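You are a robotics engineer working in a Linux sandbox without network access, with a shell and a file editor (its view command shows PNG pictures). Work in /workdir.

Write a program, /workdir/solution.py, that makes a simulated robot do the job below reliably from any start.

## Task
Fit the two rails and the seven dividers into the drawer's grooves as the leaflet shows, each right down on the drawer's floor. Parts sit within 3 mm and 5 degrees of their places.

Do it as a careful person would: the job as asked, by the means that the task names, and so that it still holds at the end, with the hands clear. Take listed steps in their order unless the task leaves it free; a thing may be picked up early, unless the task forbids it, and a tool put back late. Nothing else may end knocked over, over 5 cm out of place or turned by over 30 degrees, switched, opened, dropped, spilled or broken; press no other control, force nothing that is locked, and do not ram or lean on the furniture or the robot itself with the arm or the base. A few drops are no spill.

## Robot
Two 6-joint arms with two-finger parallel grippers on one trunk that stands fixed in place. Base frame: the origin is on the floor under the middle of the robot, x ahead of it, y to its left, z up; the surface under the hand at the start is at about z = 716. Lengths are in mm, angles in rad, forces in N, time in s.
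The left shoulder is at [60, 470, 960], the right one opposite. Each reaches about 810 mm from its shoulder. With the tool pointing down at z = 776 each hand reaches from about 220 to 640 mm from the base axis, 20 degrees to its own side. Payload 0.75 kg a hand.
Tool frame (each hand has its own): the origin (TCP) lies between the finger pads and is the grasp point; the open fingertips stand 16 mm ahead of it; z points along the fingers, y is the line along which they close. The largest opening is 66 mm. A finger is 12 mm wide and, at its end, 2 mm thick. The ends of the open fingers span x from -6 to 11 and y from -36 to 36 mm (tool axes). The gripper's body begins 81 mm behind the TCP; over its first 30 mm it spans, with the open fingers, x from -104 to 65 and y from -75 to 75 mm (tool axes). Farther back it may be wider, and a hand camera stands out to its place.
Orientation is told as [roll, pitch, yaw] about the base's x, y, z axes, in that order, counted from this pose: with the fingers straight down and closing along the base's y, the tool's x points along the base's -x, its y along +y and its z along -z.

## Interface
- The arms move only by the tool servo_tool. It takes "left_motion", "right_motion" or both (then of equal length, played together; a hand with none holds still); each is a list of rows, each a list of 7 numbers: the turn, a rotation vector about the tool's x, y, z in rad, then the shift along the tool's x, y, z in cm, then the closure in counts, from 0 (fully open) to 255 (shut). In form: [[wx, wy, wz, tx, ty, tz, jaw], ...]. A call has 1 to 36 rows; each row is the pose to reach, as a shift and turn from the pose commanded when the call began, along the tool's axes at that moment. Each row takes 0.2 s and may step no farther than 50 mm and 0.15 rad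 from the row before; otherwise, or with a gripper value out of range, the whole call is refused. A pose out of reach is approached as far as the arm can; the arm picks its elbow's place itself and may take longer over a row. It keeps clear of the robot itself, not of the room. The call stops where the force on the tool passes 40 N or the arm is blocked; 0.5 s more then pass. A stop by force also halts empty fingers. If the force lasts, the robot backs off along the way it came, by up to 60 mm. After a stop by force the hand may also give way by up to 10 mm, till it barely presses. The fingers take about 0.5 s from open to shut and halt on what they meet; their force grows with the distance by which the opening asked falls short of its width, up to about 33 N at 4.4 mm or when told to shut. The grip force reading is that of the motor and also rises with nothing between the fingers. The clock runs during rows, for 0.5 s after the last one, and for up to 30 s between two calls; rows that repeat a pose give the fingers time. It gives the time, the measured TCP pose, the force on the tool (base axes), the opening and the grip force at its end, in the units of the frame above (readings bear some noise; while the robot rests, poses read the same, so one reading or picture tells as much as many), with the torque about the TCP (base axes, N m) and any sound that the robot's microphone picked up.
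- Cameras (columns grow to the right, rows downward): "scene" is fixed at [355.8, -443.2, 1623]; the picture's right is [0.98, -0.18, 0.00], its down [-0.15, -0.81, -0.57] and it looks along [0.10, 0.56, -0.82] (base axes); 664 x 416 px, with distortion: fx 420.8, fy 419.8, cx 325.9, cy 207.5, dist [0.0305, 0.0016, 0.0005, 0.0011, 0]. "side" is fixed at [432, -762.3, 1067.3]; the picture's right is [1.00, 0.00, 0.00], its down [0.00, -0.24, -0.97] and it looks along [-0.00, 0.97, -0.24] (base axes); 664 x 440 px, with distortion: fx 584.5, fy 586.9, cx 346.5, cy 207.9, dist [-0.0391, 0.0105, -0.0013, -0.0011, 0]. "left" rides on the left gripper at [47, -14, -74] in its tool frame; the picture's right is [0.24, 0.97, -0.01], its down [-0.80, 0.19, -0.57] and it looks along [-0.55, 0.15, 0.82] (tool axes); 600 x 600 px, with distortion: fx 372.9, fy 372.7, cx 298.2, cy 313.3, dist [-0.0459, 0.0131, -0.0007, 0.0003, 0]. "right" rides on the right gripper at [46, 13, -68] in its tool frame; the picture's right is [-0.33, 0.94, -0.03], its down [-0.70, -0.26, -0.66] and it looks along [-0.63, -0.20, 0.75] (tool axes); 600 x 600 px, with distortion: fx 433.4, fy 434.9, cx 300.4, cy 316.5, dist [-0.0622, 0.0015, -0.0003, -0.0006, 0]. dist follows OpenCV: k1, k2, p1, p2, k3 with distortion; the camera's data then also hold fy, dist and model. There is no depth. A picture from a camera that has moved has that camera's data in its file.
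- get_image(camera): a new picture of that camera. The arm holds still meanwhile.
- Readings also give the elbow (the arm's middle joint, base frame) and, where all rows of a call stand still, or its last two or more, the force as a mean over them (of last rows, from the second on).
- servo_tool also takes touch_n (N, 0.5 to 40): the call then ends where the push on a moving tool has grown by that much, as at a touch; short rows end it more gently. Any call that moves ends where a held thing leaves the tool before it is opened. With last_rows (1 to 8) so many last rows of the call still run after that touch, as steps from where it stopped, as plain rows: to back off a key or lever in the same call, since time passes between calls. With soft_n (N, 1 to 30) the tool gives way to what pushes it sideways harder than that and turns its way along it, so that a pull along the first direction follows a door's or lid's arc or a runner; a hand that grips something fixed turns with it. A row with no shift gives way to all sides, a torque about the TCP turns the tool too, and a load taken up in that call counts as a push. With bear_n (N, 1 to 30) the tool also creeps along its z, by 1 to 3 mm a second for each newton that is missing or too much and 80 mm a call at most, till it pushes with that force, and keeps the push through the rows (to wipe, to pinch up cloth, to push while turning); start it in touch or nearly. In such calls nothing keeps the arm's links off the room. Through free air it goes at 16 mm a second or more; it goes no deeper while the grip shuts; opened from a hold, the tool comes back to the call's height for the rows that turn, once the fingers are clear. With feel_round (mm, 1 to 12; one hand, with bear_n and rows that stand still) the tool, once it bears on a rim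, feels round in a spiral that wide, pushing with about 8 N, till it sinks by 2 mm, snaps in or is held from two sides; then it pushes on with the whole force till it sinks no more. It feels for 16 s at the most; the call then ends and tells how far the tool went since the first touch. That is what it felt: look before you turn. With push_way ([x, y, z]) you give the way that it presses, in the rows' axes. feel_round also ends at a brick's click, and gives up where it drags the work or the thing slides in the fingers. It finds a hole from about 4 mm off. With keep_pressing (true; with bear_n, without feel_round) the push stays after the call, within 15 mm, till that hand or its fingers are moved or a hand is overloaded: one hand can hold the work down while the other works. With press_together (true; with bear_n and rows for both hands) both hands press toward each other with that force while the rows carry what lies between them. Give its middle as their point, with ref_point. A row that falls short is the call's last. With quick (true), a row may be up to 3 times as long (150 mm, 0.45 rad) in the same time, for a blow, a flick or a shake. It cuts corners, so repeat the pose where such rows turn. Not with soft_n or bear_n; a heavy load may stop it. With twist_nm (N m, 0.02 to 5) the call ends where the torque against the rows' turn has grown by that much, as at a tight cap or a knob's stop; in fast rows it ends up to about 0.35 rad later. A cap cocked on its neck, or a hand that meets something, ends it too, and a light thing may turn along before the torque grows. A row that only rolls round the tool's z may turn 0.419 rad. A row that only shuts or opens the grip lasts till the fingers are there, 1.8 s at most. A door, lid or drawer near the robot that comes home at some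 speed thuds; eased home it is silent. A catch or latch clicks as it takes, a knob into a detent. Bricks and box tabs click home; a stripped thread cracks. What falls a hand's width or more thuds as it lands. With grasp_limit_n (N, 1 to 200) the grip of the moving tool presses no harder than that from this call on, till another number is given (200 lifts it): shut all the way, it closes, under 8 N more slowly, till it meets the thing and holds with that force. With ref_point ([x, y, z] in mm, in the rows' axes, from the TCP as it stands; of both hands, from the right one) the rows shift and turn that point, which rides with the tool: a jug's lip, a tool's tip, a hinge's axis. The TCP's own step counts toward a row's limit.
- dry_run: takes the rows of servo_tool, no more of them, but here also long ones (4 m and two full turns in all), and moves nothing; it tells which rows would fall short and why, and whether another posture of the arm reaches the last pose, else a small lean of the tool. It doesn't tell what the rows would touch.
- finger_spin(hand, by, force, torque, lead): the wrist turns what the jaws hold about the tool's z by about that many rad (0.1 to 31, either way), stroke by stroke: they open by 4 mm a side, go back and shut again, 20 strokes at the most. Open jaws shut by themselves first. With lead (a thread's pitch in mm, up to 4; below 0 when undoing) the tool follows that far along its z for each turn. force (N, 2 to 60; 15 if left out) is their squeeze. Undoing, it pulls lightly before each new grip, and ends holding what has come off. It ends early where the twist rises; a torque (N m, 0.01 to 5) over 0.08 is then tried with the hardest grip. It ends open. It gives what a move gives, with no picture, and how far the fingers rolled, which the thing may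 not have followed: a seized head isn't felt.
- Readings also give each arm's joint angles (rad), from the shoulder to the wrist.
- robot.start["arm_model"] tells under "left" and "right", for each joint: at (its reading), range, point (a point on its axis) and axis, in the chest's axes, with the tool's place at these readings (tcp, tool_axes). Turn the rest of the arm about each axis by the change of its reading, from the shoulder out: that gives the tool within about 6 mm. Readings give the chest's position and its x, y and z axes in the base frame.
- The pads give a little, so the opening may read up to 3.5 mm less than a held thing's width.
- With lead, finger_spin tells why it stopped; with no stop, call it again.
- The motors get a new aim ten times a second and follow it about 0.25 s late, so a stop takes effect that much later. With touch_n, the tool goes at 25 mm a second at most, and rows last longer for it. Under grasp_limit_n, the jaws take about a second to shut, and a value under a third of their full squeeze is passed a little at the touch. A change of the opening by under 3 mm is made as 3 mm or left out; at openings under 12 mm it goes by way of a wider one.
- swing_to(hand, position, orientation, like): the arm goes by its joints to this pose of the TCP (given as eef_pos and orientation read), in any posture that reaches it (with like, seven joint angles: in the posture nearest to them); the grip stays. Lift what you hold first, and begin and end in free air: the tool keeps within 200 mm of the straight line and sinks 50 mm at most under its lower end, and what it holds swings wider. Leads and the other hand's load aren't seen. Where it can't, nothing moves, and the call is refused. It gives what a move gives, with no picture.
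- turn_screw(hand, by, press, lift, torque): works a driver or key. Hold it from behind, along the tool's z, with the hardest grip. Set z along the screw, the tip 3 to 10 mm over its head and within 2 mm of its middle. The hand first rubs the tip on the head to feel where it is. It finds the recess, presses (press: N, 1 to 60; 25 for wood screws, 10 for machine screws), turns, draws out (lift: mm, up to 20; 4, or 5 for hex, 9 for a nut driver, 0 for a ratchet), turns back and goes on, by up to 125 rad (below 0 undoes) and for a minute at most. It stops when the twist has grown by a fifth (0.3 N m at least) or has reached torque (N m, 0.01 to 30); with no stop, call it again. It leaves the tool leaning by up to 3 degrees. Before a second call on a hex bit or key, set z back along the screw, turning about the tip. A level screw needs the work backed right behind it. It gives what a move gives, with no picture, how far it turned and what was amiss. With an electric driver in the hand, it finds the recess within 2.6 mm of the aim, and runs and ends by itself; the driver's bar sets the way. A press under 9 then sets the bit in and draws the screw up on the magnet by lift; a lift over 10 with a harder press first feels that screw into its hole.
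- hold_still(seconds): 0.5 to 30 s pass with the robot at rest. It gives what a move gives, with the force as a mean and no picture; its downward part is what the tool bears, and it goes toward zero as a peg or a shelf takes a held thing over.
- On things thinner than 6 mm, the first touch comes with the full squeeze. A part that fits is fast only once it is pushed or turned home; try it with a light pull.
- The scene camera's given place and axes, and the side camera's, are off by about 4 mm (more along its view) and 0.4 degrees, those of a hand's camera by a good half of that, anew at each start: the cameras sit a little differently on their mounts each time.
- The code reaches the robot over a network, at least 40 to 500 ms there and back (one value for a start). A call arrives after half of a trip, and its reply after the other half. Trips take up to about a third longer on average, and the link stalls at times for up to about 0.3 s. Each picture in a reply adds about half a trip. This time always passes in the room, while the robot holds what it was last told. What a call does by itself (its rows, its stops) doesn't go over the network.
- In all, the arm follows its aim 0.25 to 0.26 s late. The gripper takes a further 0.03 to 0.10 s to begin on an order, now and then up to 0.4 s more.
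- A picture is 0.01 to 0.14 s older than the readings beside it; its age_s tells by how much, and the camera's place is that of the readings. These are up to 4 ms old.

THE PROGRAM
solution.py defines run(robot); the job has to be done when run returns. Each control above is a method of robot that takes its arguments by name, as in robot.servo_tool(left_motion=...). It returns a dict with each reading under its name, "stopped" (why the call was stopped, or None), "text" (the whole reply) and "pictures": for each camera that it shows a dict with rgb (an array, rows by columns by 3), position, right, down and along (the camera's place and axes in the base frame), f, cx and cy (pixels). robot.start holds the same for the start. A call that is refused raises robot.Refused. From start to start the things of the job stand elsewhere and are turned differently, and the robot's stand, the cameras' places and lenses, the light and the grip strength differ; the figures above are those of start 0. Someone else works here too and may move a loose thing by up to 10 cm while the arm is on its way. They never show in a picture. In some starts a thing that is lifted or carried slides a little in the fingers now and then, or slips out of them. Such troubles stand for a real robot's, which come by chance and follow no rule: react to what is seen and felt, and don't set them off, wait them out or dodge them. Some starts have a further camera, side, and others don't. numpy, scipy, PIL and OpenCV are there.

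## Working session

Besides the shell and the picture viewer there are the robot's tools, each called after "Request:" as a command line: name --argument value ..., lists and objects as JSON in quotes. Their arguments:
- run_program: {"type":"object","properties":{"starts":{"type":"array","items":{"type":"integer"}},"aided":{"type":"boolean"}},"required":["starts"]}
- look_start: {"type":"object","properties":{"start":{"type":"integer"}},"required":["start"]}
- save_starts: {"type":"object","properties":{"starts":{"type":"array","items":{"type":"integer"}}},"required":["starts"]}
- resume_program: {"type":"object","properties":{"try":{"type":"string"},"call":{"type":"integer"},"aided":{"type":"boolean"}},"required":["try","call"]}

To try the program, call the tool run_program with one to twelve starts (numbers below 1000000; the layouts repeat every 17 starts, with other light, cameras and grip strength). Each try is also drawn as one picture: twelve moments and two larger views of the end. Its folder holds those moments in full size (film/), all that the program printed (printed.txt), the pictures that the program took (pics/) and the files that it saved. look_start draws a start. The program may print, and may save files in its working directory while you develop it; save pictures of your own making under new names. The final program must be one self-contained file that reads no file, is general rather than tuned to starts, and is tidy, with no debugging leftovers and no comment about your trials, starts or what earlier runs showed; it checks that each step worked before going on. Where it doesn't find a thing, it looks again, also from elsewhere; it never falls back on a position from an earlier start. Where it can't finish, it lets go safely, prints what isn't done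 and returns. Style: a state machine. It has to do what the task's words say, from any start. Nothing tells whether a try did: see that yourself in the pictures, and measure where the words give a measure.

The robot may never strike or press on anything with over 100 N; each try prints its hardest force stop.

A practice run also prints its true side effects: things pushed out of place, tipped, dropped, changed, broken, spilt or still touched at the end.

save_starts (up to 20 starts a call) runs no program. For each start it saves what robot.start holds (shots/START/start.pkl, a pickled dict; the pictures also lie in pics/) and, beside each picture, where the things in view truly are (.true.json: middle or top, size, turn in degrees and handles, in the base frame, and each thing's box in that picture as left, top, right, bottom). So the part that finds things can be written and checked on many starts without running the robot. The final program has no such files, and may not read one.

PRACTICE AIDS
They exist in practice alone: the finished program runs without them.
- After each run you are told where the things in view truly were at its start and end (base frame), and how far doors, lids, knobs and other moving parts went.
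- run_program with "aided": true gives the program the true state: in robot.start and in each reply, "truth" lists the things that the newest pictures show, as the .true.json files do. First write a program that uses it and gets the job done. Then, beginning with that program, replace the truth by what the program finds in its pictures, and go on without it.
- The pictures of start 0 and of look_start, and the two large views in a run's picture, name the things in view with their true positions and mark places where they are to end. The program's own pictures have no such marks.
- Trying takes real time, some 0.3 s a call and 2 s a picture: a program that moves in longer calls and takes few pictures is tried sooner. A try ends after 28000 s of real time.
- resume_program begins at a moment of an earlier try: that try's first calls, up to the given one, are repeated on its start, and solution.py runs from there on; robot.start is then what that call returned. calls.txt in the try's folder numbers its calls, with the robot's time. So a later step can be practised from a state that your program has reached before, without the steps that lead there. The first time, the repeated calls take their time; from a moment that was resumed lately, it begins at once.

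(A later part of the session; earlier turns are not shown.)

```bash
cd /workdir && cat src/1_base.py src/2_vision.py
```

```text
"""Fits two grooved rails and seven dividers into the grooves of a drawer.

One Kalman filter holds the places of the drawer and the parts together with the errors of the arms
and cameras; it is fed by matching edge models to the pictures. One arm sets each part in while the
other watches. A part that no single arm can both fetch and fit is stood on the robot's deck and
taken up anew. The job itself is the state machine in class Job.

Lengths are in mm, angles in rad. A pose is a 4 x 4 matrix; a twist is a shift and a rotation vector.
"""
import itertools
from collections import Counter, namedtuple
from functools import cached_property, lru_cache

import cv2
import numpy as np
from scipy.spatial import cKDTree
from scipy.spatial.transform import Rotation

# The kit at its nominal size; its true scale is measured. The drawer's frame has its origin on the
# board under the drawer's middle, y toward the drawer's front and x across it, away from the robot.
# A part's frame has its origin in the part's middle, x along it and z up.
HALF_WIDTH, HALF_LENGTH = 123.3, 147.95         # to the bottoms of the walls' grooves
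WALL, WALL_TOP, FLOOR = 8.3, 67.8, 9.8
BOARD = (163.5, 433.2, 13.5)                    # half width, half length, thickness
PITCH, GROOVE, RAIL_GROOVE = 48.18, 6.62, 12.05
RAIL_X, RAIL_CORE = (-24.07, 41.44), 2.98
RAMP, RAMP_DROP = 2.8, 7.0                      # the lead-in at the top of the end walls
HEIGHT = 48.18
SIZES = {"rail": (295.2, 11.55, HEIGHT), "long": (95.5, 6.05, HEIGHT),
         "short": (58.9, 6.05, HEIGHT), "medium": (78.2, 6.05, HEIGHT)}

# The leaflet's steps: kind of part, lane (from the robot's side) and groove (from the drawer's front).
LEAFLET = (("rail", 1, None), ("rail", 0, None), ("long", 0, 2), ("long", 0, 5), ("short", 1, 1),
           ("short", 1, 3), ("short", 1, 5), ("medium", 2, 2), ("medium", 2, 4))

TABLE_ABOUT = 716.0
DECK_TOP, DECK_FRONT = 833.0, 175.0             # the robot's own platform between its arms
OPEN = 65.9

RANDOM = np.random.default_rng(0)


class Dropped(Exception):
    """The part has left the fingers."""


class Hindered(Exception):
    """A motion cannot be made."""


# ------------------------------------------------------------------------------------------ poses

def pose(shift=(0, 0, 0), turn=(0, 0, 0)):
    result = np.eye(4)
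    result[:3, :3] = cv2.Rodrigues(np.array(turn, float))[0]
    result[:3, 3] = shift
    return result


def pose_from_axes(position, axes):
    left, _, right = np.linalg.svd(np.transpose(axes))
    result = pose(position)
    result[:3, :3] = left @ right
    return result


def inverse(place):
    result = np.eye(4)
    result[:3, :3] = place[:3, :3].T
    result[:3, 3] = -place[:3, 3] @ place[:3, :3]
    return result


def apply(place, points):
    return np.asarray(points) @ place[:3, :3].T + place[:3, 3]


def raised(place, height):
    return pose((0, 0, height)) @ place


def twist(place):
    return np.r_[place[:3, 3], Rotation.from_matrix(place[:3, :3]).as_rotvec()]


def twisted(place, by):
    return place @ pose(by[:3], by[3:])


def adjoint(place):
    result = np.zeros((6, 6))
    result[:3, :3] = result[3:, 3:] = place[:3, :3]
    result[:3, 3:] = np.cross(place[:3, 3], place[:3, :3].T).T
    return result


def unit(vectors):
    return vectors / (np.linalg.norm(vectors, axis=-1, keepdims=True) + 1e-12)


HALF_TURNS = (pose(), pose(turn=(0, 0, np.pi)))


# ----------------------------------------------------------------------------------------- shapes

def corners(low, high):
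    return np.array(list(itertools.product(*zip(low, high))), float)


def lattice(block, spacing):
    """Points all over the surface of a block that is given by its eight corners."""
    block = block.reshape(2, 2, 2, 3)
    shares = []
    for axis in range(3):
        length = np.linalg.norm(np.diff(block, axis=axis), axis=-1).max()
        share = np.linspace(0, 1, int(np.ceil(length / spacing)) + 1)
        shares.append(np.c_[1 - share, share])
    points = np.einsum("ai,bj,ck,ijkx->abcx", *shares, block)
    outside = np.ones(points.shape[:3], bool)
    outside[1:-1, 1:-1, 1:-1] = False
    return points[outside]


def first_hits(eye, points, boxes):
    """For each point, at what multiple of the way from the eye a box is met; all in the boxes' frame."""
    rays = (points - eye).astype(np.float32)
    rays[np.abs(rays) < 1e-6] = 1e-6
    low, high = (boxes[:, 0] + 0.03 - eye).astype(np.float32), (boxes[:, 1] - 0.03 - eye).astype(np.float32)
    enter, leave = np.float32(0), np.float32(np.inf)
    for axis in range(3):
        a, b = low[:, axis] / rays[:, axis, None], high[:, axis] / rays[:, axis, None]
        enter, leave = np.maximum(enter, np.minimum(a, b)), np.minimum(leave, np.maximum(a, b))
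    return np.where(enter < leave, enter, np.inf).min(1, initial=np.inf)


def unscreened(points, screens):
    """Which points show from the origin; screens are pairs of a pose and boxes in its frame."""
    shown = np.ones(len(points), bool)
    for place, boxes in screens:
        back = inverse(place)
        shown[shown] = first_hits(back[:3, 3], apply(back, points[shown]), boxes) >= 1
    return shown


class Shape:
    """Edges to match, solids that hide edges, and the coarser boxes that an arm must keep off.

    A plain shape is all of one colour: its creases show poorly, and no other edges show on its faces.
    """

    def __init__(self, plain=False):
        self.plain = plain
        self.edges, self.solids, self.bulk = np.empty((0, 2, 3)), np.empty((0, 2, 3)), np.empty((0, 2, 3))

    def add_line(self, *points):
        self.edges = np.r_[self.edges, list(zip(points, points[1:]))]

    def add_solid(self, a, b):
        self.solids = np.r_[self.solids, [np.sort([a, b], axis=0)]]

    def add_bulk(self, a, b):
        self.bulk = np.r_[self.bulk, [np.sort([a, b], axis=0)]]

    def add_frame(self, low, high):
        for a, b in itertools.combinations(np.unique(corners(low, high), axis=0), 2):
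            if np.count_nonzero(a - b) == 1:
                self.add_line(a, b)

    def add_block(self, low, high):
        self.add_frame(low, high)
        self.add_solid(low, high)
        self.add_bulk(low, high)

    def add_grooved_face(self, axis, root, face, half, grooves, width, foot, top, chamfer):
        """The chamfered lands between upright grooves, standing out from root to face along an axis."""
        def point(depth, along, z):
            return (along, depth, z) if axis else (depth, along, z)

        crest, shoulder = face + np.sign(root - face) * chamfer, top - chamfer
        ends = [-half] + [groove + side * width / 2 for groove in grooves for side in (-1, 1)] + [half]
        for a, b in zip(ends[::2], ends[1::2]):
            self.add_frame(point(face, a, foot), point(face, b, shoulder))
            self.add_line(point(crest, a + chamfer, top), point(crest, b - chamfer, top))
            for end, inset in ((a, a + chamfer), (b, b - chamfer)):
                if abs(end) < half:
                    self.add_line(point(root, end, foot), point(root, end, shoulder), point(face, end, shoulder),
                                  point(crest, inset, top), point(root, inset, top))
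            self.add_solid(point(root, a, foot), point(face, b, shoulder))
            self.add_solid(point(root, a + chamfer, shoulder - 1), point(crest, b - chamfer, top))


def drawer_shape():
    shape = Shape()
    width, length = HALF_WIDTH + WALL, HALF_LENGTH + WALL
    side_face, end_face = HALF_WIDTH - 2.82, HALF_LENGTH - 3.56
    shape.add_frame((-width, -length, 0), (width, length, WALL_TOP))
    mouth = np.array([HALF_WIDTH + 0.7, HALF_LENGTH + RAMP, WALL_TOP])
    shape.add_frame(mouth * (-1, -1, 1), mouth)
    shape.add_bulk((-width, -length, 0), (width, length, FLOOR))
    shape.add_block((-143.9, length, 0), (143.9, length + 18, 96.3))
    shape.add_bulk((-16, length, 32), (16, length + 46, 64))
    shape.add_block(np.negative(BOARD), (*BOARD[:2], 0))
    for side in (-1, 1):
        shape.add_solid((side * HALF_WIDTH, -length, 0), (side * width, length, WALL_TOP))
        shape.add_solid((-width, side * HALF_LENGTH, 0), (width, side * length, WALL_TOP - RAMP_DROP))
        shape.add_solid((-width, side * (HALF_LENGTH + RAMP), 0), (width, side * length, WALL_TOP))
        shape.add_bulk((side * side_face, -length, 0), (side * width, length, WALL_TOP))
        shape.add_bulk((-width, side * end_face, 0), (width, side * length, WALL_TOP))
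        shape.add_grooved_face(0, side * HALF_WIDTH, side * side_face, HALF_LENGTH,
                               PITCH * np.arange(-2, 3), GROOVE, FLOOR, WALL_TOP, 1.8)
        shape.add_grooved_face(1, side * HALF_LENGTH, side * end_face, HALF_WIDTH,
                               RAIL_X, RAIL_GROOVE, FLOOR, WALL_TOP, 1.8)
    return shape


def part_shape(kind):
    shape = Shape(plain=True)
    half = np.array(SIZES[kind]) / 2
    if kind != "rail":
        shoulder, crest = half - (0, 0, 1.2), half - (1.2, 1.2, 0)
        shape.add_frame(-half, shoulder)
        shape.add_frame(crest * (-1, -1, 1), crest)
        shape.add_solid(-half, shoulder)
        shape.add_solid(crest * (-1, -1, 0), crest)
        shape.add_bulk(-half, half)
        return shape
    length, face, top = half
    grooves = PITCH * np.arange(-2, 3)
    shape.add_solid((1.5 - length, -RAIL_CORE, -top), (length - 1.5, RAIL_CORE, top))
    shape.add_bulk(-half, half)
    for side in (-1, 1):
        shape.add_grooved_face(1, side * RAIL_CORE, side * face, length, grooves, GROOVE, -top, top, 1.5)
        for inset, z in ((0, -top), (0, top - 1.5), (1.5, top)):
            shape.add_line((side * (length - inset), inset - face, z), (side * (length - inset), face - inset, z))
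        for groove in grooves:
            shape.add_line((groove - GROOVE / 2, side * RAIL_CORE, top), (groove + GROOVE / 2, side * RAIL_CORE, top))
    return shape


def fingers_shape(opening):
    """The outline of the open fingers as a hand's camera sees it, in the tool's frame."""
    shape = Shape()
    for side in (-1, 1):
        points = (np.array([(-21.5, 5.17, -40), (-1.35, -0.42, 16.1), (8.35, -0.42, 16.1), (8.35, 1.78, 16.1),
                            (14.46, 14.7, -14)]) + (0, opening / 2, 0)) * (1, side, 1)
        shape.add_line(*points[:3])
        shape.add_line(*points[3:])
    return shape


SHAPES = {kind: part_shape(kind) for kind in SIZES}


# --------------------------------------------------------------------------------------- estimate

class Belief:
    """An extended Kalman filter. Its members keep their own means and own a span of the state each."""

    SIZE = 128

    def __init__(self):
        self.covariance = np.zeros((self.SIZE, self.SIZE))
        self.members = []

    def enrol(self, member, spread):
        first = self.members[-1].span.stop if self.members else 0
        member.span = slice(first, first + len(spread))
        self.members.append(member)
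        self.loosen(member, spread)

    def loosen(self, member, spread, keep=1.0):
        """Scales the member's errors by keep and adds new ones to them."""
        keep = np.broadcast_to(keep, len(spread))
        self.covariance[member.span] *= keep[:, None]
        self.covariance[:, member.span] *= keep
        self.covariance[member.span, member.span] += np.diag(np.square(spread))

    def fuse(self, predict, fit):
        """Takes in a fitted pose; predict gives the expected pose and its derivative by the state."""
        done = np.zeros(self.SIZE)
        for _ in range(3):
            expected, slope = predict()
            cross = self.covariance @ slope.T
            gain = cross @ np.linalg.inv(np.eye(6) + fit.information @ slope @ cross)
            step = gain @ (fit.information @ (twist(inverse(expected) @ fit.view) + slope @ done) + fit.pull)
            for member in self.members:
                member.correct((step - done)[member.span])
            done = step
        self.covariance -= gain @ fit.information @ cross.T
        self.covariance = (self.covariance + self.covariance.T) / 2


class Scale:
    """The kit's true size over its nominal one."""

    def __init__(self, belief):
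        self.value = 1.0
        belief.enrol(self, [0.03])

    def correct(self, step):
        self.value *= np.exp(step[0])


class Frame:
    """An uncertain pose on a parent: another frame, an arm's tool, or None for the robot's base."""

    def __init__(self, belief):
        self.belief, self.parent, self.local = belief, None, pose()
        belief.enrol(self, np.zeros(6))

    def put(self, parent, local, spread):
        self.parent, self.local = parent, local
        self.belief.loosen(self, spread, keep=0.0)

    def loosen(self, spread):
        self.belief.loosen(self, spread)

    def correct(self, step):
        self.local = twisted(self.local, step)

    @property
    def place(self):
        return self.parent.place @ self.local if self.parent else self.local

    def slope(self):
        """The derivative of the frame's twist in the base frame by the state."""
        result = self.parent.slope() if self.parent else np.zeros((6, Belief.SIZE))
        result[:, self.span] = adjoint(self.place)
        return result


class Body(Frame):
    def __init__(self, belief, kind, shape):
        super().__init__(belief)
        self.kind, self.shape, self.known = kind, shape, False


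# ----------------------------------------------------------------------------------------- vision
# A view is a body's pose in a camera's frame, in units of the kit's scale.

Outline = namedtuple("Outline", "points ways edge step weight")
Fit = namedtuple("Fit", "view information pull support count merit")


def stated_place(data):
    return pose_from_axes(data["position"], [data["right"], data["down"], data["along"]])


class Camera(Frame):
    def __init__(self, belief, name, data, arm=None):
        super().__init__(belief)
        self.name = name
        self.size = np.array(data["rgb"].shape[1::-1])
        self.focal = np.float32([data["f"], data.get("fy", data["f"])])
        self.centre = np.float32([data["cx"], data["cy"]])
        self.distortion = np.float32(data.get("dist", np.zeros(5)))
        self.mount = inverse(arm.start_place) @ stated_place(data) if arm else stated_place(data)
        self.put(arm, self.mount, (1.8, 1.8, 3, .004, .004, .004) if arm else (4, 4, 7, .007, .007, .007))

    def project(self, points):
        depth = np.maximum(points[..., 2], 1e-2)
        x, y = points[..., 0] / depth, points[..., 1] / depth
        k1, k2, p1, p2, _ = self.distortion
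        square = np.minimum(x * x + y * y, 2.5)
        gain = 1 + square * (k1 + k2 * square) + 2 * (p1 * y.clip(-2, 2) + p2 * x.clip(-2, 2))
        return np.stack([x * gain + p2 * square, y * gain + p1 * square], -1) * self.focal + self.centre

    def rays(self, pixels):
        plain = (pixels - self.centre) / self.focal
        return np.c_[cv2.undistortPoints(plain[:, None], np.eye(3), self.distortion)[:, 0], np.ones(len(pixels))]

    def shows(self, points, hidden, screens):
        pixels = self.project(points)
        inside = (points[:, 2] > 10) & (pixels > 3).all(1) & (pixels < self.size - 4).all(1)
        column, row = pixels[inside].astype(int).T
        inside[inside] = ~hidden[row, column]
        inside[inside] = unscreened(points[inside], screens)
        return inside

    def covered_by(self, clouds):
        """The pixels that convex clouds of points, given in the base frame, cover."""
        mask = np.zeros(self.size[::-1], np.uint8)
        into_camera = inverse(self.place)
        for cloud in clouds:
            points = apply(into_camera, cloud)
            points = points[points[:, 2] > 5]
            if len(points) > 2:
                cv2.fillConvexPoly(mask, cv2.convexHull(self.project(points).astype(np.int32)), 1)
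        return cv2.dilate(mask, np.ones((5, 5), np.uint8)) > 0


class Picture:
    """The edge points of a picture, and the matching of shapes to them."""

    BINS = 12

    def __init__(self, camera, rgb, hidden):
        self.camera, self.rgb, self.hidden, self.place = camera, rgb, hidden, camera.place
        smooth = cv2.GaussianBlur(rgb.astype(np.float32), (0, 0), 0.9)
        dx, dy = cv2.Scharr(smooth, -1, 1, 0) / 32, cv2.Scharr(smooth, -1, 0, 1) / 32
        xx, yy, xy = (dx * dx).sum(2), (dy * dy).sum(2), (dx * dy).sum(2)
        total, cos2, sin2 = (cv2.GaussianBlur(term, (0, 0), 1.3) for term in (xx + yy, xx - yy, 2 * xy))
        angle = np.arctan2(sin2, cos2) / 2
        nx, ny = np.cos(angle), np.sin(angle)
        steep = np.sqrt(np.maximum(xx * nx * nx + yy * ny * ny + 2 * xy * nx * ny, 0))
        y, x = np.indices(steep.shape, np.float32)
        far_back, back, ahead, far_ahead = (cv2.remap(steep, x + k * nx, y + k * ny, cv2.INTER_LINEAR)
                                            for k in (-3, -1, 1, 3))
        sharp, grain = steep - np.minimum(far_back, far_ahead), np.median(steep)
        crest = (steep > ahead) & (steep >= back) & (np.hypot(cos2, sin2) > 0.7 * total) & ~hidden
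        crest &= sharp > np.maximum(0.35 * steep, max(2.2 * grain, 1.2))
        crest[:3] = crest[-3:] = crest[:, :3] = crest[:, -3:] = False
        offset = 0.5 * (back - ahead)[crest] / (back - 2 * steep + ahead)[crest]
        self.normals = np.c_[nx[crest], ny[crest]].astype(float)
        self.pixels = np.c_[x[crest], y[crest]] + self.normals * offset[:, None]
        self.strength = sharp[crest] / (sharp[crest] + max(4 * grain, 3.0))

    @cached_property
    def distances(self):
        """Quarter pixels to the nearest edge point of each direction; for all, and for strong ones."""
        angle = np.arctan2(self.normals[:, 1], self.normals[:, 0])
        column, row = np.rint(self.pixels).astype(int).T
        result = np.empty((self.BINS, *self.hidden.shape, 2), np.uint8)
        for way, (level, least) in itertools.product(range(self.BINS), enumerate((0, 0.65))):
            chosen = (np.abs(np.sin(angle - way * np.pi / self.BINS)) < 0.25) & (self.strength > least)
            blank = np.ones(self.hidden.shape, np.uint8)
            blank[row[chosen], column[chosen]] = 0
            result[way, ..., level] = np.minimum(cv2.distanceTransform(blank, cv2.DIST_L2, 3), 63) * 4
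        result[:, [0, -1]] = result[:, :, [0, -1]] = 255
        return result

    def outline(self, shape, view, screens=(), spacing=2.0):
        """Points along the shape's edges that would show; screens are pairs of a view and its boxes."""
        starts, spans = shape.edges[:, 0], shape.edges[:, 1] - shape.edges[:, 0]
        middles = apply(view, starts + spans / 2)
        across = np.linalg.norm(np.cross(unit(middles), spans @ view[:3, :3].T), axis=1)
        seen_length = across * self.camera.focal[0] / np.maximum(np.linalg.norm(middles, axis=1), 60)
        counts = np.where(seen_length > 3, np.rint(seen_length / spacing), 0).astype(int)
        edge = np.repeat(np.arange(len(counts)), counts)
        share = (np.arange(len(edge)) - (np.cumsum(counts) - counts)[edge] + 0.5) / counts[edge]
        points = starts[edge] + spans[edge] * share[:, None]
        shown = self.camera.shows(apply(view, points), self.hidden, [(view, shape.solids), *screens])
        points, edge, eye = points[shown], edge[shown], inverse(view)[:3, 3]
        beside = 0.2 * unit(np.cross(points - eye, spans[edge]))
        crease = np.isfinite(first_hits(eye, points + beside, shape.solids) + first_hits(eye, points - beside, shape.solids))
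        return Outline(points, unit(spans)[edge], edge, np.linalg.norm(spans[edge], axis=1) / counts[edge],
                       np.where(crease & shape.plain, 0.3, 1.0))

    def trace(self, outline, view):
        """The outline's pixels and normals, and how a twist of the body moves each along its normal."""
        placed = apply(view, outline.points)
        pixels = self.camera.project(placed)
        flow = (self.camera.project(placed[:, None] + 0.01 * view[:3, :3].T) - pixels[:, None]) / 0.01
        normals = unit(np.einsum("ni,nij->nj", outline.ways, flow))[:, ::-1] * (-1, 1)
        by_shift = np.einsum("nij,nj->ni", flow, normals)
        return pixels, normals, np.c_[by_shift, np.cross(outline.points, by_shift)]

    def support(self, outline, view, twists, blur):
        """For each twist of the view, the share of the outline that lies on edges."""
        normals = self.trace(outline, view)[1]
        way = np.rint(np.arctan2(normals[:, 1], normals[:, 0]) / np.pi * self.BINS).astype(int) % self.BINS
        turns = (view[:3, :3] @ Rotation.from_rotvec(twists[:, 3:]).as_matrix()).astype(np.float32)
        shifts = apply(view, twists[:, None, :3]).astype(np.float32)
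        pixels = self.camera.project(outline.points.astype(np.float32) @ turns.transpose(0, 2, 1) + shifts)
        pixels = np.rint(pixels).clip(0, self.camera.size - 1).astype(int)
        nearness = np.exp(-0.5 * (np.arange(256, dtype=np.float32) / (4 * blur)) ** 2) / 2
        found = nearness[self.distances[way, pixels[..., 1], pixels[..., 0]]]
        return (found[..., 0] + found[..., 1]) @ outline.weight / outline.weight.sum()

    def search(self, outline, view, prior):
        """A few distinct twists within the prior that lay the outline on edges, found coarse to fine."""
        few = RANDOM.permutation(len(outline.points))[:250]
        outline = Outline(*(field[few] for field in outline))
        slopes = self.trace(outline, view)[2]
        metric, firmness = slopes.T @ slopes / len(slopes), np.linalg.inv(prior)
        spread = np.sqrt(np.trace(metric @ prior))
        seeds, scatter, blur = np.zeros((1, 6)), 1.5 * prior, np.clip(spread / 2.5, 1.2, 14)
        while spread > 0.8 and blur > 0.8:
            steps = RANDOM.normal(size=(int(np.clip(200 * spread, 400, 3000)), 6)) @ np.linalg.cholesky(scatter).T
            slides = np.eye(6)[RANDOM.integers(3, size=240)] * RANDOM.normal(size=(240, 1)) * np.sqrt(2 * np.diag(prior))
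            steps = np.r_[np.zeros_like(seeds), slides, steps]
            trials = np.resize(seeds, steps.shape) + steps
            merit = self.support(outline, view, trials, blur) - 0.003 * (trials @ firmness * trials).sum(1)
            trials, seeds = trials[np.argsort(-merit)[:150]], []
            while len(trials) and len(seeds) < 6:
                seeds.append(trials[0])
                apart = trials - trials[0]
                trials = trials[(apart @ metric * apart).sum(1) > (blur + 1) ** 2]
            seeds, scatter, blur = np.array(seeds), np.linalg.inv(4 * metric / blur ** 2 + 2 * firmness), 0.7 * blur
        return seeds[:3]

    def within(self, pixels, margin):
        """The indices of the edge points in the box around these pixels."""
        return np.flatnonzero(((self.pixels > pixels.min(0) - margin) & (self.pixels < pixels.max(0) + margin)).all(1))

    def pair_up(self, pixels, normals, radius):
        """Edge points near traced ones: their indices, those of their partners, and the gaps."""
        def keys(spots, ways):
            return np.c_[spots, reach * 1.5 * (ways[:, 0] ** 2 - ways[:, 1] ** 2), reach * 3 * ways.prod(1)]

        reach = radius + 2.5
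        near = self.within(pixels, reach)
        partners = cKDTree(keys(pixels, normals)).query(keys(self.pixels[near], self.normals[near]), k=4,
                                                        distance_upper_bound=1.1 * reach)[1]
        near, partners = near[partners[:, 0] < len(pixels)], partners[partners[:, 0] < len(pixels)]
        partners = np.where(partners < len(pixels), partners, partners[:, :1])
        gaps = ((self.pixels[near, None] - pixels[partners]) * normals[partners]).sum(2)
        best = np.arange(len(near)), np.abs(gaps).argmin(1)
        partners, gaps = partners[best], gaps[best]
        good = (np.abs(gaps) < radius) & (np.abs((self.normals[near] * normals[partners]).sum(1)) > 0.965)
        return near[good], partners[good], gaps[good]

    def refine(self, outline, view, offset, prior):
        """Draws the outline onto the edge points by least squares. Errors along one edge are shared."""
        firmness = np.linalg.inv(prior)
        depth = np.linalg.norm(apply(view, outline.points), axis=1)
        shared = 0.15 ** 2 + (0.1 * self.camera.focal[0] / depth) ** 2
        for radius in (3.0, 2.0, 1.5, 1.5, 1.5):
            fitted = twisted(view, offset)
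            pixels, normals, slopes = self.trace(outline, fitted)
            found, partners, gaps = self.pair_up(pixels, normals, radius)
            weights, edge = self.strength[found] * (1 - (gaps / radius) ** 2) ** 2, outline.edge[partners]
            weights = weights / (0.5 ** 2 + shared[partners] * 2 * np.bincount(outline.edge)[edge])
            information = slopes[partners].T * weights @ slopes[partners]
            pull = slopes[partners].T @ (weights * gaps)
            offset = offset + np.linalg.solve(information + firmness, pull - firmness @ offset)
        support = self.support(outline, view, offset[None], 1.2)[0]
        return Fit(fitted, information, pull, support, len(depth), support - 0.003 * offset @ firmness @ offset)

    def clutter(self, shape, outline, view, screens):
        """The length of edges on the plain upper faces of the shape, as a share of its outline."""
        pixels, back = self.trace(outline, view)[0], inverse(view)
        stray = self.within(pixels, 0)
        stray = stray[cKDTree(pixels).query(self.pixels[stray])[0] > 3]
        if not len(stray):
            return 0.0
        rays = self.camera.rays(self.pixels[stray])
        depths = first_hits(back[:3, 3], apply(back, rays), shape.solids)
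        hit = np.isfinite(depths)
        stray, spots = stray[hit], rays[hit] * depths[hit, None]
        counted = unscreened(spots, screens) & (apply(back, spots)[:, 2] > -10)
        return (self.strength[stray] ** 2) @ counted / (2 * outline.weight.sum())

    def match(self, shape, view, prior, screens=()):
        """The best fit of the shape about the given view, or None where too little would show to be sure."""
        prior = prior + np.diag([1e-4] * 3 + [1e-9] * 3)
        outline = self.outline(shape, view, screens)
        slopes = self.trace(outline, view)[2]
        if len(slopes) < 20 or len(slopes) < 15 * np.sqrt((slopes @ prior * slopes).sum(1).mean()):
            return None
        fits = []
        for offset in self.search(outline, view, prior):
            if offset.any():
                outline = self.outline(shape, twisted(view, offset), screens)
            if len(outline.points) >= 20:
                fit = self.refine(outline, view, offset, prior)
                clutter = self.clutter(shape, outline, fit.view, screens) if shape.plain else 0
                fits.append(fit._replace(merit=fit.merit - 0.7 * clutter))
        return max(fits, key=lambda fit: fit.merit, default=None)

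    def cast(self, plane):
        """The edge points cast onto a plane's z = 0: rows of x, y and the stroke that each stands for."""
        eye = inverse(plane) @ self.place
        rays = [self.camera.rays(self.pixels + k * self.normals[:, ::-1] * (-1, 1)) @ eye[:3, :3].T for k in (0, 1)]
        down = unit(rays[0])[:, 2] < -0.3
        here, there = (eye[:2, 3] - ray[down, :2] * eye[2, 3] / ray[down, 2:] for ray in rays)
        return np.c_[here, there - here]


def rectangles(pictures, plane, reach, size, cell, yaws):
    """Poses in the plane, best first, at which the pictures show the sides of a rectangle."""
    strokes = np.concatenate([picture.cast(plane) for picture in pictures])
    reach = reach + size[0] / 2
    strokes = strokes[np.hypot(*strokes[:, :2].T) < reach - cell]
    angles, lengths = np.arctan2(strokes[:, 3], strokes[:, 2]), np.hypot(*strokes[:, 2:].T)
    cells, halves = int(2 * reach / cell) + 1, np.rint(np.array(size) / (2 * cell)).astype(int)
    peaks = []
    for yaw in yaws:
        turn = pose(turn=(0, 0, yaw))
        index = np.rint((strokes[:, :2] @ turn[:2, :2] + reach) / cell).astype(int)
        score = np.zeros((cells, cells), np.float32)
        for along, across in ((0, 1), (1, 0)):
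            chosen = np.abs(np.sin(angles - yaw - along * np.pi / 2)) < 0.15
            ink = np.bincount(index[chosen, across] * cells + index[chosen, along], lengths[chosen] / cell, cells ** 2)
            ink = cv2.GaussianBlur(ink.reshape(cells, cells).astype(np.float32), (3, 3), 0)
            side = np.sqrt(np.abs(cv2.boxFilter(np.minimum(ink, len(pictures) / 2), -1,
                                                (2 * int(halves[along]) + 1, 1), normalize=False)))
            both = np.roll(side, halves[across], 0) + np.roll(side, -halves[across], 0)
            score += both if along else both.T
        tops = np.argwhere((score == cv2.dilate(score, np.ones((9, 9), np.uint8))) & (score > 0.4 * score.max()))
        peaks += [(score[i, j], i, j, turn) for i, j in tops]
    kept = []
    for _, i, j, turn in sorted(peaks, key=lambda peak: -peak[0]):
        place = turn @ pose((i * cell - reach, j * cell - reach, 0))
        if all((np.abs(apply(back, place[:3, 3])[:2]) > (8 * cell, 5 * cell)).any() or abs(back[1, :3] @ place[:3, 0]) > 0.4
               for back in kept):
            kept.append(inverse(place))
            yield plane @ place
```

```bash
cd /workdir && cat src/3_arm.py src/5_plan.py; cat build; cat dev/faults.py
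```

```text
# ------------------------------------------------------------------------------------------- arms

Obstacles = namedtuple("Obstacles", "turns shifts halves margins")


def obstacles_from(items):
    """Packs triples of a pose, boxes in its frame and the margin to keep from them."""
    backs, halves, margins = [], [], []
    for place, boxes, margin in items:
        for low, high in np.asarray(boxes, float):
            backs.append(inverse(place @ pose((low + high) / 2)))
            halves.append((high - low) / 2)
            margins.append(margin)
    backs = np.float32(backs)
    return Obstacles(backs[:, :3, :3], backs[:, :3, 3:], np.float32(halves)[..., None], np.float32(margins)[:, None])


def gaps_to(obstacles, points):
    """Each point's distance from the nearest obstacle, less that obstacle's margin."""
    beyond = np.maximum(np.abs(obstacles.turns @ np.float32(points.T) + obstacles.shifts) - obstacles.halves, 0)
    return (np.sqrt((beyond * beyond).sum(1)) - obstacles.margins).min(0)


@lru_cache(maxsize=None)
def finger_clouds(opening):
    """The fingers as convex clouds of points in the tool's frame."""
    sections = ((16, -2, 8.5, 2), (-14, -12.5, 15, 14.7), (-40, -21, 22, 24), (-48, -23, 29, 27), (-81, -24, 29, 27))
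    clouds = []
    for side, pair in itertools.product((-1, 1), zip(sections, sections[1:])):
        block = [(x, side * (opening / 2 + y), z) for z, back, front, thick in pair
                 for x in (back, front) for y in (0, thick)]
        clouds.append(lattice(np.array(block), 6 if pair[0][0] > 0 else 12))
    return clouds


class Arm:
    """An arm's geometry, the errors of its readings, and its motion.

    Its joints are waist, shoulder, elbow, forearm roll, wrist bend and wrist roll. The true angles
    differ from those read by an offset, a sag under the arm's weight and a play that comes and goes.
    """

    AXES = (2, 1, 1, 0, 1, 0)
    FLANGE = pose(turn=(0, np.pi / 2, 0))
    LOWEST, HIGHEST = np.array([(-2.55, -2.35, 0.19, -2.85, 0.15, -3.0), (2.55, -0.154, 2.65, 2.85, 2.17, 3.0)])
    MARGINS = np.array([0.15, 0.02, 0.11, 0.15, 0.15, 0.15])
    PLAY = np.array([1.0, 1.0, 1.2, 2.0, 1.5, 2.5]) * 1e-3
    SCATTER = np.array([1.2, 2.0, 3.0, 2.5, 3.0, 2.5]) * 1e-3
    LEAST_STEP = np.array([0.6, 0.6, 0.8, 1.5, 1.5, 2.5]) * 1e-3
    FINGERTIP = np.array([2.5, 0, 16])

    def __init__(self, robot, side, belief):
        self.robot, self.side, self.belief = robot, side, belief
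        model = robot.start["arm_model"][side]
        pivots = np.array([*model["point"], model["tcp"]])[[1, 3, 5, 7]] + np.round(robot.start["chest position"])
        upper, fore, self.hand_length = np.linalg.norm(np.diff(pivots, axis=0), axis=1)
        self.shoulder, self.lengths = pivots[0], (upper, fore)
        self.start_place = pose_from_axes(pivots[3], model["tool_axes"])
        self.errors = np.zeros((3, 6))
        belief.enrol(self, np.r_[.025, .02, .02, .05, .05, .05, 0, .002, .002, .008, .008, .008, self.PLAY])
        self.camera = Camera(belief, side, robot.start["pictures"][side], self)
        self.read = self.solve(self.start_place)
        self.opening, self.closure, self.held, self.aim = robot.start[side + "_grip_width"], 0.0, None, None
        lens = self.camera.mount[:3, 3]
        self.links = ((1, [[(0, -45, -35), (upper + 30, 45, 85)]], 50),
                      (2, [[(0, -40, -30), (fore + 20, 40, 30)]], 40),
                      (6, [[(-24, -75, -112), (24, 75, -81)], [(-32, -40, -200), (32, 40, -112)],
                           [(-115, -30, -160), (-24, 30, -88)], [lens - (16, 16, 26), lens + (22, 16, 6)]], 18))
        self.link_clouds = [(link, lattice(corners(*box), spacing))
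                            for link, boxes, spacing in self.links for box in boxes]
        # How far each joint's aim must lead it: by its load, by friction against its heading, and a rest.
        self.heading = np.zeros(6)
        self.lead = np.c_[np.zeros(6), [.004, .009, .008, .004, .0015, .004], np.zeros(6)]
        self.lead_covariance = np.tile(np.diag([.002, .003, .003]) ** 2, (6, 1, 1))

    # geometry

    def frames(self, joints):
        """The poses of the six links and of the tool."""
        offsets = (0, 0, *self.lengths, 0, 0)
        result = [pose(self.shoulder)]
        for angle, axis, offset in zip(joints, self.AXES, offsets):
            result.append(result[-1] @ pose((offset, 0, 0), [angle * (k == axis) for k in range(3)]))
        return np.array([*result[1:], result[-1] @ pose((self.hand_length, 0, 0)) @ self.FLANGE])

    def tool(self, joints):
        return self.frames(joints)[6]

    def solve(self, place, least_bend=0.0):
        """The joint angles for a pose of the tool, or for the nearest one with the elbow bent so far."""
        upper, fore = self.lengths
        x, y, z = wrist = place[:3, 3] - self.hand_length * place[:3, 2] - self.shoulder
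        elbow = np.arccos(np.clip((wrist @ wrist - upper ** 2 - fore ** 2) / (2 * upper * fore), -1, np.cos(least_bend)))
        waist = np.arctan2(y, x)
        lift = -np.arctan2(z, np.hypot(x, y)) - np.arctan2(fore * np.sin(elbow), upper + fore * np.cos(elbow))
        rest = pose(turn=(0, -lift - elbow, 0)) @ pose(turn=(0, 0, -waist)) @ place @ self.FLANGE.T
        return np.array([waist, lift, elbow, np.arctan2(rest[1, 0], -rest[2, 0]),
                         np.arccos(np.clip(rest[0, 0], -1, 1)), np.arctan2(rest[0, 1], rest[0, 2])])

    def spare(self, joints):
        """How far each joint is from its nearer stop, in comfortable margins."""
        read = joints - self.errors[0]
        return np.minimum(read - self.LOWEST, self.HIGHEST - read) / self.MARGINS

    def reach(self, place, spare=0.0):
        """The true joint angles for a pose of the tool, or None where it is beyond the arm."""
        joints = self.solve(place)
        return joints if self.spare(joints).min() > spare else None

    def loads(self, joints):
        """The torques of the arm's own weight, in N m."""
        frames = self.frames(joints)
        result = np.zeros(6)
        for weight, link, centre in ((7.8, 1, (200, 0, 0)), (7.3, 2, (180, 0, 0)), (8.8, 6, (-12, 0, -120))):
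            for joint, axis in enumerate(self.AXES[:link + 1]):
                lever = apply(frames[link], centre) - frames[joint, :3, 3]
                result[joint] += weight * (lever[0] * frames[joint, 1, axis] - lever[1] * frames[joint, 0, axis])
        return result / 1000

    def clouds(self, joints, opening):
        """The fingers and the other links as two lists of convex clouds of points in the base frame."""
        frames = self.frames(joints)
        return ([apply(frames[6], cloud) for cloud in finger_clouds(round(opening))],
                [apply(frames[link], cloud) for link, cloud in self.link_clouds])

    def boxes(self, joints):
        """The arm as pairs of a pose and boxes in its frame."""
        frames = self.frames(joints)
        fingers = [(cloud.min(0), cloud.max(0)) for cloud in finger_clouds(round(self.opening))]
        return [(frames[6], np.array(fingers))] + [(frames[link], np.array(boxes)) for link, boxes, _ in self.links]

    def clearance(self, joints, opening, obstacles, cargo=None):
        """The least room between the obstacles and the arm; cargo are further points on the tool."""
        fingers, links = self.clouds(joints, opening)
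        if cargo is not None:
            fingers.append(apply(self.tool(joints), cargo))
        return min(gaps_to(obstacles, np.concatenate(fingers)).min() - 1.5,
                   gaps_to(obstacles, np.concatenate(links)).min() - 6)

    # estimate

    def error(self, joints):
        return self.errors[0] + self.errors[1] * self.loads(joints) + self.errors[2]

    @property
    def joints(self):
        return self.read + self.errors[0] + self.errors[1] * self.read_loads + self.errors[2]

    @cached_property
    def read_loads(self):
        return self.loads(self.read)

    @property
    def place(self):
        return self.tool(self.joints)

    def slope(self):
        frames = self.frames(self.joints)
        axes = frames[range(6), :3, self.AXES]
        by_joint = np.c_[np.cross(frames[:6, :3, 3], axes), axes].T
        result = np.zeros((6, Belief.SIZE))
        result[:, self.span] = np.c_[by_joint, by_joint * self.read_loads, by_joint]
        return result

    def correct(self, step):
        self.errors += step.reshape(3, 6)

    def note_place(self, place):
        """Takes in a reading of the tool's pose. The farther the arm went, the more its play changed."""
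        read = self.solve(place)
        keep = np.exp(-np.sqrt(np.abs(read - self.read).max() / 0.6))
        self.errors[2] *= keep
        self.belief.loosen(self, np.r_[np.zeros(12), self.PLAY * np.sqrt(1 - keep ** 2)], np.repeat([1, 1, keep], 6))
        self.read, self.read_loads = read, self.loads(read + self.errors[0])

    def stated(self, reply):
        turn = Rotation.from_euler("xyz", reply[self.side + "_orientation"]).as_rotvec()
        return pose(reply[self.side + "_eef_pos"], turn) @ pose(turn=(0, np.pi, 0))

    def note(self, reply):
        self.note_place(self.stated(reply))
        self.opening = reply[self.side + "_grip_width"]

    # motion

    def take_aim(self):
        """Rows count from the commanded pose; this makes it known, by commanding the present one."""
        reply = self.robot.hold_still(seconds=0.5)
        self.aim = self.stated(reply)
        try:
            reply = self.robot.swing_to(hand=self.side, position=reply[self.side + "_eef_pos"],
                                        orientation=reply[self.side + "_orientation"],
                                        like=reply[self.side + "_joint angles"])
        except self.robot.Refused:
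            log('swing refused')  #dbg
            self.lead_covariance[:, 2, 2] += 0.02 ** 2
        self.note(reply)

    def send(self, aims):
        """Plays the aims, one a row, at the present closure."""
        while aims:
            steps = np.array([twist(inverse(self.aim) @ aim) for aim in aims[:36]])
            count = 1 + np.argmax(np.r_[np.linalg.norm(np.diff(steps[:, 3:], axis=0), axis=1), 1] > 0.148)
            rows = [np.r_[step[3:], step[:3] / 10, self.closure].tolist() for step in steps[:count]]
            last, aims = aims[count - 1], aims[count:]
            try:
                reply = self.robot.servo_tool(**{self.side + "_motion": rows})
            except self.robot.Refused as refusal:
                raise Hindered(f"a motion was refused: {refusal}") from refusal
            self.note(reply)
            astray = np.linalg.norm(self.stated(reply)[:3, 3] - last[:3, 3]) > 50
            self.aim = None if reply["stopped"] or astray or "out of reach" in reply["text"] else last
            if self.held and self.opening < 1.5:
                raise Dropped(f"the {self.held.kind} part slipped out of the {self.side} hand")
            if self.aim is None:
                raise Hindered(f"the {self.side} arm was stopped: {reply['stopped']}")

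    def play(self, knots, pace):
        """Moves the aim through these joint angles at up to pace mm a row, easing in and out."""
        knots = np.clip(knots, self.LOWEST, self.HIGHEST)
        path = np.concatenate([np.linspace(a, b, int(np.abs(b - a).max() / 0.03) + 2) for a, b in zip(knots, knots[1:])])
        tools = [self.tool(joints) for joints in path]
        moves = np.array([twist(inverse(a) @ b) for a, b in zip(tools, tools[1:])])
        lengths = np.max([np.linalg.norm(moves[:, :3], axis=1), 330 * np.linalg.norm(moves[:, 3:], axis=1),
                          250 * np.abs(np.diff(path, axis=0)).max(1)], axis=0)
        marks, gone, aims = np.r_[0, np.cumsum(lengths + 1e-9)], 0.0, []
        while gone < marks[-1]:
            gone += min(pace, 12 + gone, max(0.7, (marks[-1] - gone) / 2))
            aims.append(self.tool([np.interp(gone, marks, angles) for angles in path.T]))
        self.send(aims)

    def lead_terms(self, read):
        return np.c_[self.loads(read), self.heading, np.ones(6)]

    def learn_lead(self, travel):
        """Updates the lead of the joints that have just slid freely."""
        self.heading = np.where(self.heading, self.heading, np.sign(travel) * (np.abs(travel) > 0.002))
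        terms = self.lead_terms(self.read)
        self.lead_covariance[:, 2, 2] += np.clip(0.01 * np.abs(travel).max(), 0.0005, 0.002) ** 2
        cross = np.einsum("jab,jb->ja", self.lead_covariance, terms) * np.abs(self.heading)[:, None]
        gain = cross / ((cross * terms).sum(1) + self.SCATTER ** 2)[:, None]
        self.lead += gain * (self.solve(self.aim) - self.read - (self.lead * terms).sum(1))[:, None]
        self.lead_covariance -= gain[:, :, None] * cross[:, None]

    def drive(self, waypoints, pace, free=True):
        """Goes through true joint angles; free tells that nothing is touched on the way."""
        if self.aim is None:
            self.take_aim()
        origin = here = self.read
        knots, self.heading = [self.solve(self.aim)], np.zeros(6)
        for waypoint in waypoints:
            step = waypoint - self.error(waypoint) - here
            step *= (np.abs(step) > self.LEAST_STEP) | (step * self.heading > 0)
            self.heading = np.where(step, np.sign(step), self.heading)
            knots += [read + (self.lead * self.lead_terms(read)).sum(1) for read in (here, here + step)]
            here = here + step
        self.play(knots, pace)
        rec('drive', side=self.side, origin=origin, goal=here, aim=self.solve(self.aim), read=self.read, heading=self.heading, lead=self.lead.copy(), free=free, err=self.tool(self.read)[:3, 3] - self.tool(here)[:3, 3])  #dbg
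        if free:
            self.learn_lead(self.read - origin)

    def glide(self, *places, pace=10.0, free=True):
        """Moves the tool along straight lines through the given poses."""
        waypoints, here, straightest = [], self.place, self.LOWEST[2] + self.errors[0, 2] + 0.02
        for place in places:
            step = twist(inverse(here) @ place)
            count = int(np.linalg.norm(step * (1, 1, 1, 200, 200, 200)) / pace) + 1
            waypoints += [self.solve(twisted(here, step * k / count), straightest) for k in range(1, count + 1)]
            here = place
        self.drive(waypoints, 1.5 * pace, free)

    def settle(self, place, within):
        """Goes to a pose in free air, and corrects until the tool is that near."""
        for _ in range(3):
            self.glide(place)
            if np.linalg.norm(twist(inverse(self.place) @ place) * (1, 1, 1, 60, 60, 60)) < within:
                return

    def grip(self, opening):
        if self.aim is None:
            self.take_aim()
        self.closure = 255 * (1 - opening / OPEN)
        self.send([self.aim] * 3)


# --------------------------------------------------------------------------------------- planning

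Leg = namedtuple("Leg", "cost arm part grasp source_turn target target_turn gap")
Option = namedtuple("Option", "cost turn gap")

DOWN = pose(turn=(0, np.pi, 0))
JAW_ROOM = 8.0                  # how much wider than a part the jaws open among the others
HAND_OVER_COST = 1.5
RAIL_GRIPS = (-30, -18, 20, 30)  # places along a rail that lie between its grooves


def lift_for(kind):
    """How far above its place a part is clear of what stands around."""
    return 105.0 if kind == "rail" else 72.0


class Planner:
    """Chooses grasps, routes and viewpoints."""

    def __init__(self, world):
        self.world = world
        self.whim = 0.0         # a random share in the costs, so that a second attempt differs from the first

    def grasps(self, kind, depths=(26, 20, 15, 10)):
        """Costs and tool poses on a part, the cheapest first: by its faces, from above, leaning along it."""
        length, _, height = self.world.size(kind)
        offsets = (*np.linspace(13 - length / 2, length / 2 - 13, 5), 8 - length / 2)
        result = []
        for lean, offset, depth in itertools.product(np.arange(-0.48, 1.15, 0.08),
                                                     RAIL_GRIPS if kind == "rail" else offsets, depths):
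            tool = pose((offset, 0, height / 2 - depth), (0, -lean, 0)) @ DOWN @ pose(-Arm.FINGERTIP)
            cost = 1.5 * lean ** 2 + 2 * (offset / length) ** 2 + 12 * (offset / length) ** 4 + 0.003 * (26 - depth) ** 2
            result.append((cost + self.whim * RANDOM.random(), tool))
        return sorted(result, key=lambda grasp: grasp[0])

    def stages(self, kind):
        """Places for a part on the robot's deck."""
        height = DECK_TOP + self.world.size(kind)[2] / 2
        return [pose((70, y, height), (0, 0, np.pi / 2 + yaw)) for yaw in (0, -0.55, 0.55) for y in (0, -130, 130)]

    def option(self, arm, kind, place, grasp, obstacles, gaps):
        """The best way round to have a part in this grasp at a place, or the least of gaps above it."""
        best = Option(np.inf, None, 0)
        opening = self.world.size(kind)[1] + JAW_ROOM
        for turn in HALF_TURNS:
            tool = place @ turn @ grasp
            above = arm.reach(raised(tool, lift_for(kind)), spare=0.5)
            if above is None or arm.clearance(above, OPEN, obstacles) < 5:
                continue
            for gap in gaps:
                joints = arm.reach(raised(tool, gap), spare=0.5)
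                room = -1 if joints is None else arm.clearance(joints, opening, obstacles)
                if room > 0:
                    lack = 1 - np.minimum(arm.spare(joints), arm.spare(above))
                    cost = (0.3 * np.exp(lack) + 0.2 * np.exp(4 * lack)).sum()
                    cost += 0.8 * np.exp(-room / 2.5) + 0.15 * np.sqrt(gap) + (gap / 40) ** 4
                    best = min(best, Option(cost, turn, gap), key=lambda option: option.cost)
                    break
        return best

    def next_leg(self, slot, parts):
        """The first leg of the best way of one of the parts into the slot, straight or by the deck."""
        world, kind, grasps = self.world, slot.kind, self.grasps(slot.kind)

        def options(place, part=None, gaps=(0,)):
            obstacles = world.obstacles(part)
            return lru_cache(None)(lambda arm, number: self.option(arm, kind, place, grasps[number][1], obstacles, gaps))

        def improve(best, part, takes, target, gives, extra=0.0):
            for (number, (cost, grasp)), arm in itertools.product(enumerate(grasps), world.arms):
                if extra + cost < best.cost and extra + cost + gives(arm, number).cost < best.cost:
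                    take, give = takes(arm, number), gives(arm, number)
                    leg = Leg(extra + cost + take.cost + give.cost, arm, part, grasp, take.turn, target, give.turn, give.gap)
                    best = min(best, leg, key=lambda leg: leg.cost)
            return best

        best = nothing = Leg(np.inf, *[None] * 7)
        fits = options(slot.place, gaps=range(0, 41, 4))
        sources = [(part, options(part.place, part)) for part in parts]
        for source in sources:
            best = improve(best, *source, None, fits)
        for stage in self.stages(kind) if best.cost > HAND_OVER_COST else ():
            there = options(stage)
            onward = improve(nothing, None, there, None, fits, HAND_OVER_COST).cost
            for source in sources:
                best = improve(best, *source, stage, there, onward)
        return None if best is nothing else best

    def resting_place(self, arm, source):
        """Where the arm best stands the part that it holds: where it came from, or on the deck."""
        part, obstacles = arm.held, self.world.obstacles(arm.held)
        options = [(self.option(arm, part.kind, place, inverse(part.local), obstacles, (0,)), place)
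                   for place in (source, *self.stages(part.kind))]
        option, place = min(options, key=lambda pair: pair[0].cost)
        return place if option.turn is None else place @ option.turn

    def touch(self, slot):
        """An arm, and its tool's pose with the fingertips on a part in this slot; or None."""
        obstacles, best = self.world.obstacles(slot.part), (np.inf, None)
        for (cost, grasp), arm in itertools.product(self.grasps(slot.kind, depths=(0,)), self.world.arms):
            if cost < best[0]:
                option = self.option(arm, slot.kind, slot.place, grasp, obstacles, range(0, 31, 3))
                if cost + option.cost + option.gap < best[0]:
                    best = cost + option.cost + option.gap, (arm, raised(slot.place @ option.turn @ grasp, option.gap))
        return best[1]

    def route(self, arm, goal):
        """Joint angles to go through that keep the arm and its load clear of everything, or None."""
        world, other, start = self.world, self.world.other(arm), arm.joints
        obstacles, cargo = world.obstacles(arm.held, other.boxes(other.joints)), None
        if arm.held:
            half = world.size(arm.held.kind) / 2
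            cargo = apply(arm.held.local, lattice(corners(-half, half), 12))

        def room(joints):
            return arm.clearance(joints, arm.opening, obstacles, cargo)

        def clear(a, b):
            for joints in np.linspace(b, a, int(np.abs(b - a) @ (24, 24, 16, 8, 8, 6)) + 1, endpoint=False):
                spot = arm.tool(joints)[:3, 3]
                if room(joints) < min(20, *(least - 2 + 0.2 * np.linalg.norm(spot - end) for end, least in ends)):
                    return False
            return True

        if room(goal) < min(15, arm.clearance(goal, arm.opening, world.obstacles(arm.held), cargo)):
            return None
        ends = [(arm.tool(joints)[:3, 3], room(joints)) for joints in (start, goal)]
        if clear(start, goal):
            return [goal]
        for attempt in range(80):
            detours = (0, -0.1 * (attempt % 4 + 1), 0, 0, 0, 0) + RANDOM.normal(size=(2, 6)) * 0.02 * (attempt // 4)
            first, second = np.clip((start, goal) + detours, Arm.LOWEST, Arm.HIGHEST)
            if clear(start, first) and clear(goal, second) and clear(first, second):
                return [first, second, goal]
        return None

    def viewpoint(self, arm, points, distances, liking, more=(), weights=None):
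        """Joint angles from which the arm's camera sees the points well, and which of them it sees.

        liking rates joint angles with the camera's pose; more are further poses with boxes in the way.
        """
        world, camera, target = self.world, arm.camera, np.average(points, 0, weights)
        hidden = camera.covered_by(arm.clouds(arm.joints, OPEN)[0])
        screens = [(body.place, body.shape.bulk * world.scale.value) for body in world.bodies()
                   if body.parent not in world.arms] + list(more)
        bearing = pose(turn=(0, 0, np.arctan2(*(target - arm.shoulder)[1::-1])))
        choices = [arm.joints]
        for _ in range(3000):
            sideways, outward, roll, right, down = RANDOM.uniform((-.6, -1.2, -1.8, -.25, -.6), (.6, .4, 1.8, .25, .1))
            tool = bearing @ pose(turn=(sideways, outward, 0)) @ pose(turn=(0, 0, roll)) @ DOWN
            spot = unit(np.array([right, down, 1])) * RANDOM.uniform(*distances)
            joints = arm.reach(pose(target - apply(tool @ camera.local, spot)) @ tool, spare=1.4)
            choices += [] if joints is None else [joints]
            if len(choices) > 400:
                break
        rated = []
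        for joints in choices:
            eye = arm.tool(joints) @ camera.local
            back = inverse(eye)
            shown = camera.shows(apply(back, points), hidden, [(back @ place, boxes) for place, boxes in screens])
            rated.append((np.average(shown, weights=weights) + liking(joints, eye), joints, shown))
        obstacles = world.obstacles(more=more)
        doubt = np.sqrt(np.trace((lambda slope: slope @ world.belief.covariance @ slope.T)(
            (adjoint(inverse(arm.place)) @ arm.slope())[:3])))
        for rating, joints, shown in sorted(rated, key=lambda entry: -entry[0]):
            if arm.clearance(joints, OPEN, obstacles) > 22 + 1.5 * doubt:
                log('  viewpoint', arm.side, rating, shown.mean(), joints, 'doubt', doubt)  #dbg
                return joints, shown
        raise Hindered(f"the {arm.side} camera has no clear viewpoint")


#!/bin/bash
cd /workdir
if [ "$1" = final ]; then cat src/[0-9]_*.py | grep -v '#dbg' > solution.py; else cat src/[0-9]_*.py dev/hook.py > solution.py; fi
cat src/[0-9]_*.py dev/hook.py > dev/sol.py; ./py -m py_compile solution.py && wc -l solution.py


# ---- development: injected faults
_N = Counter(); _pick, _approach, _send = Job.pick, Job.approach, Arm.send
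def pick(self):
    _N['pick'] += 1; _N['slip'] = _N['pick'] in (1, 7, 11)
    return _pick(self)
def send(self, aims):
    if _N['slip'] and self.held:
        _N['slip'] = 0; log('INJECT slip', self.held.kind); held, self.held = self.held, None
        up = raised(self.aim, 14); _send(self, [up] * 2)
        self.closure = 255 * (1 - (SIZES[held.kind][1] + 2) / OPEN); _send(self, [up] * 3 + [raised(up, 15), raised(up, 30)])
        self.closure = 255.0; self.held = held; _send(self, [self.aim] * 3)
    _send(self, aims)
def approach(self):
    part = self.leg.part; key = 'deck' if part.place[2, 3] > DECK_TOP else 'board'; _N[key] += 1
    if _N[key] == (2 if key == 'deck' else 8):
        log('INJECT move', key); part.local = part.local @ pose((-25, 38, 0), (0, 0, 0.2))
    return _approach(self)
Job.pick, Job.approach, Arm.send = pick, approach, send
```

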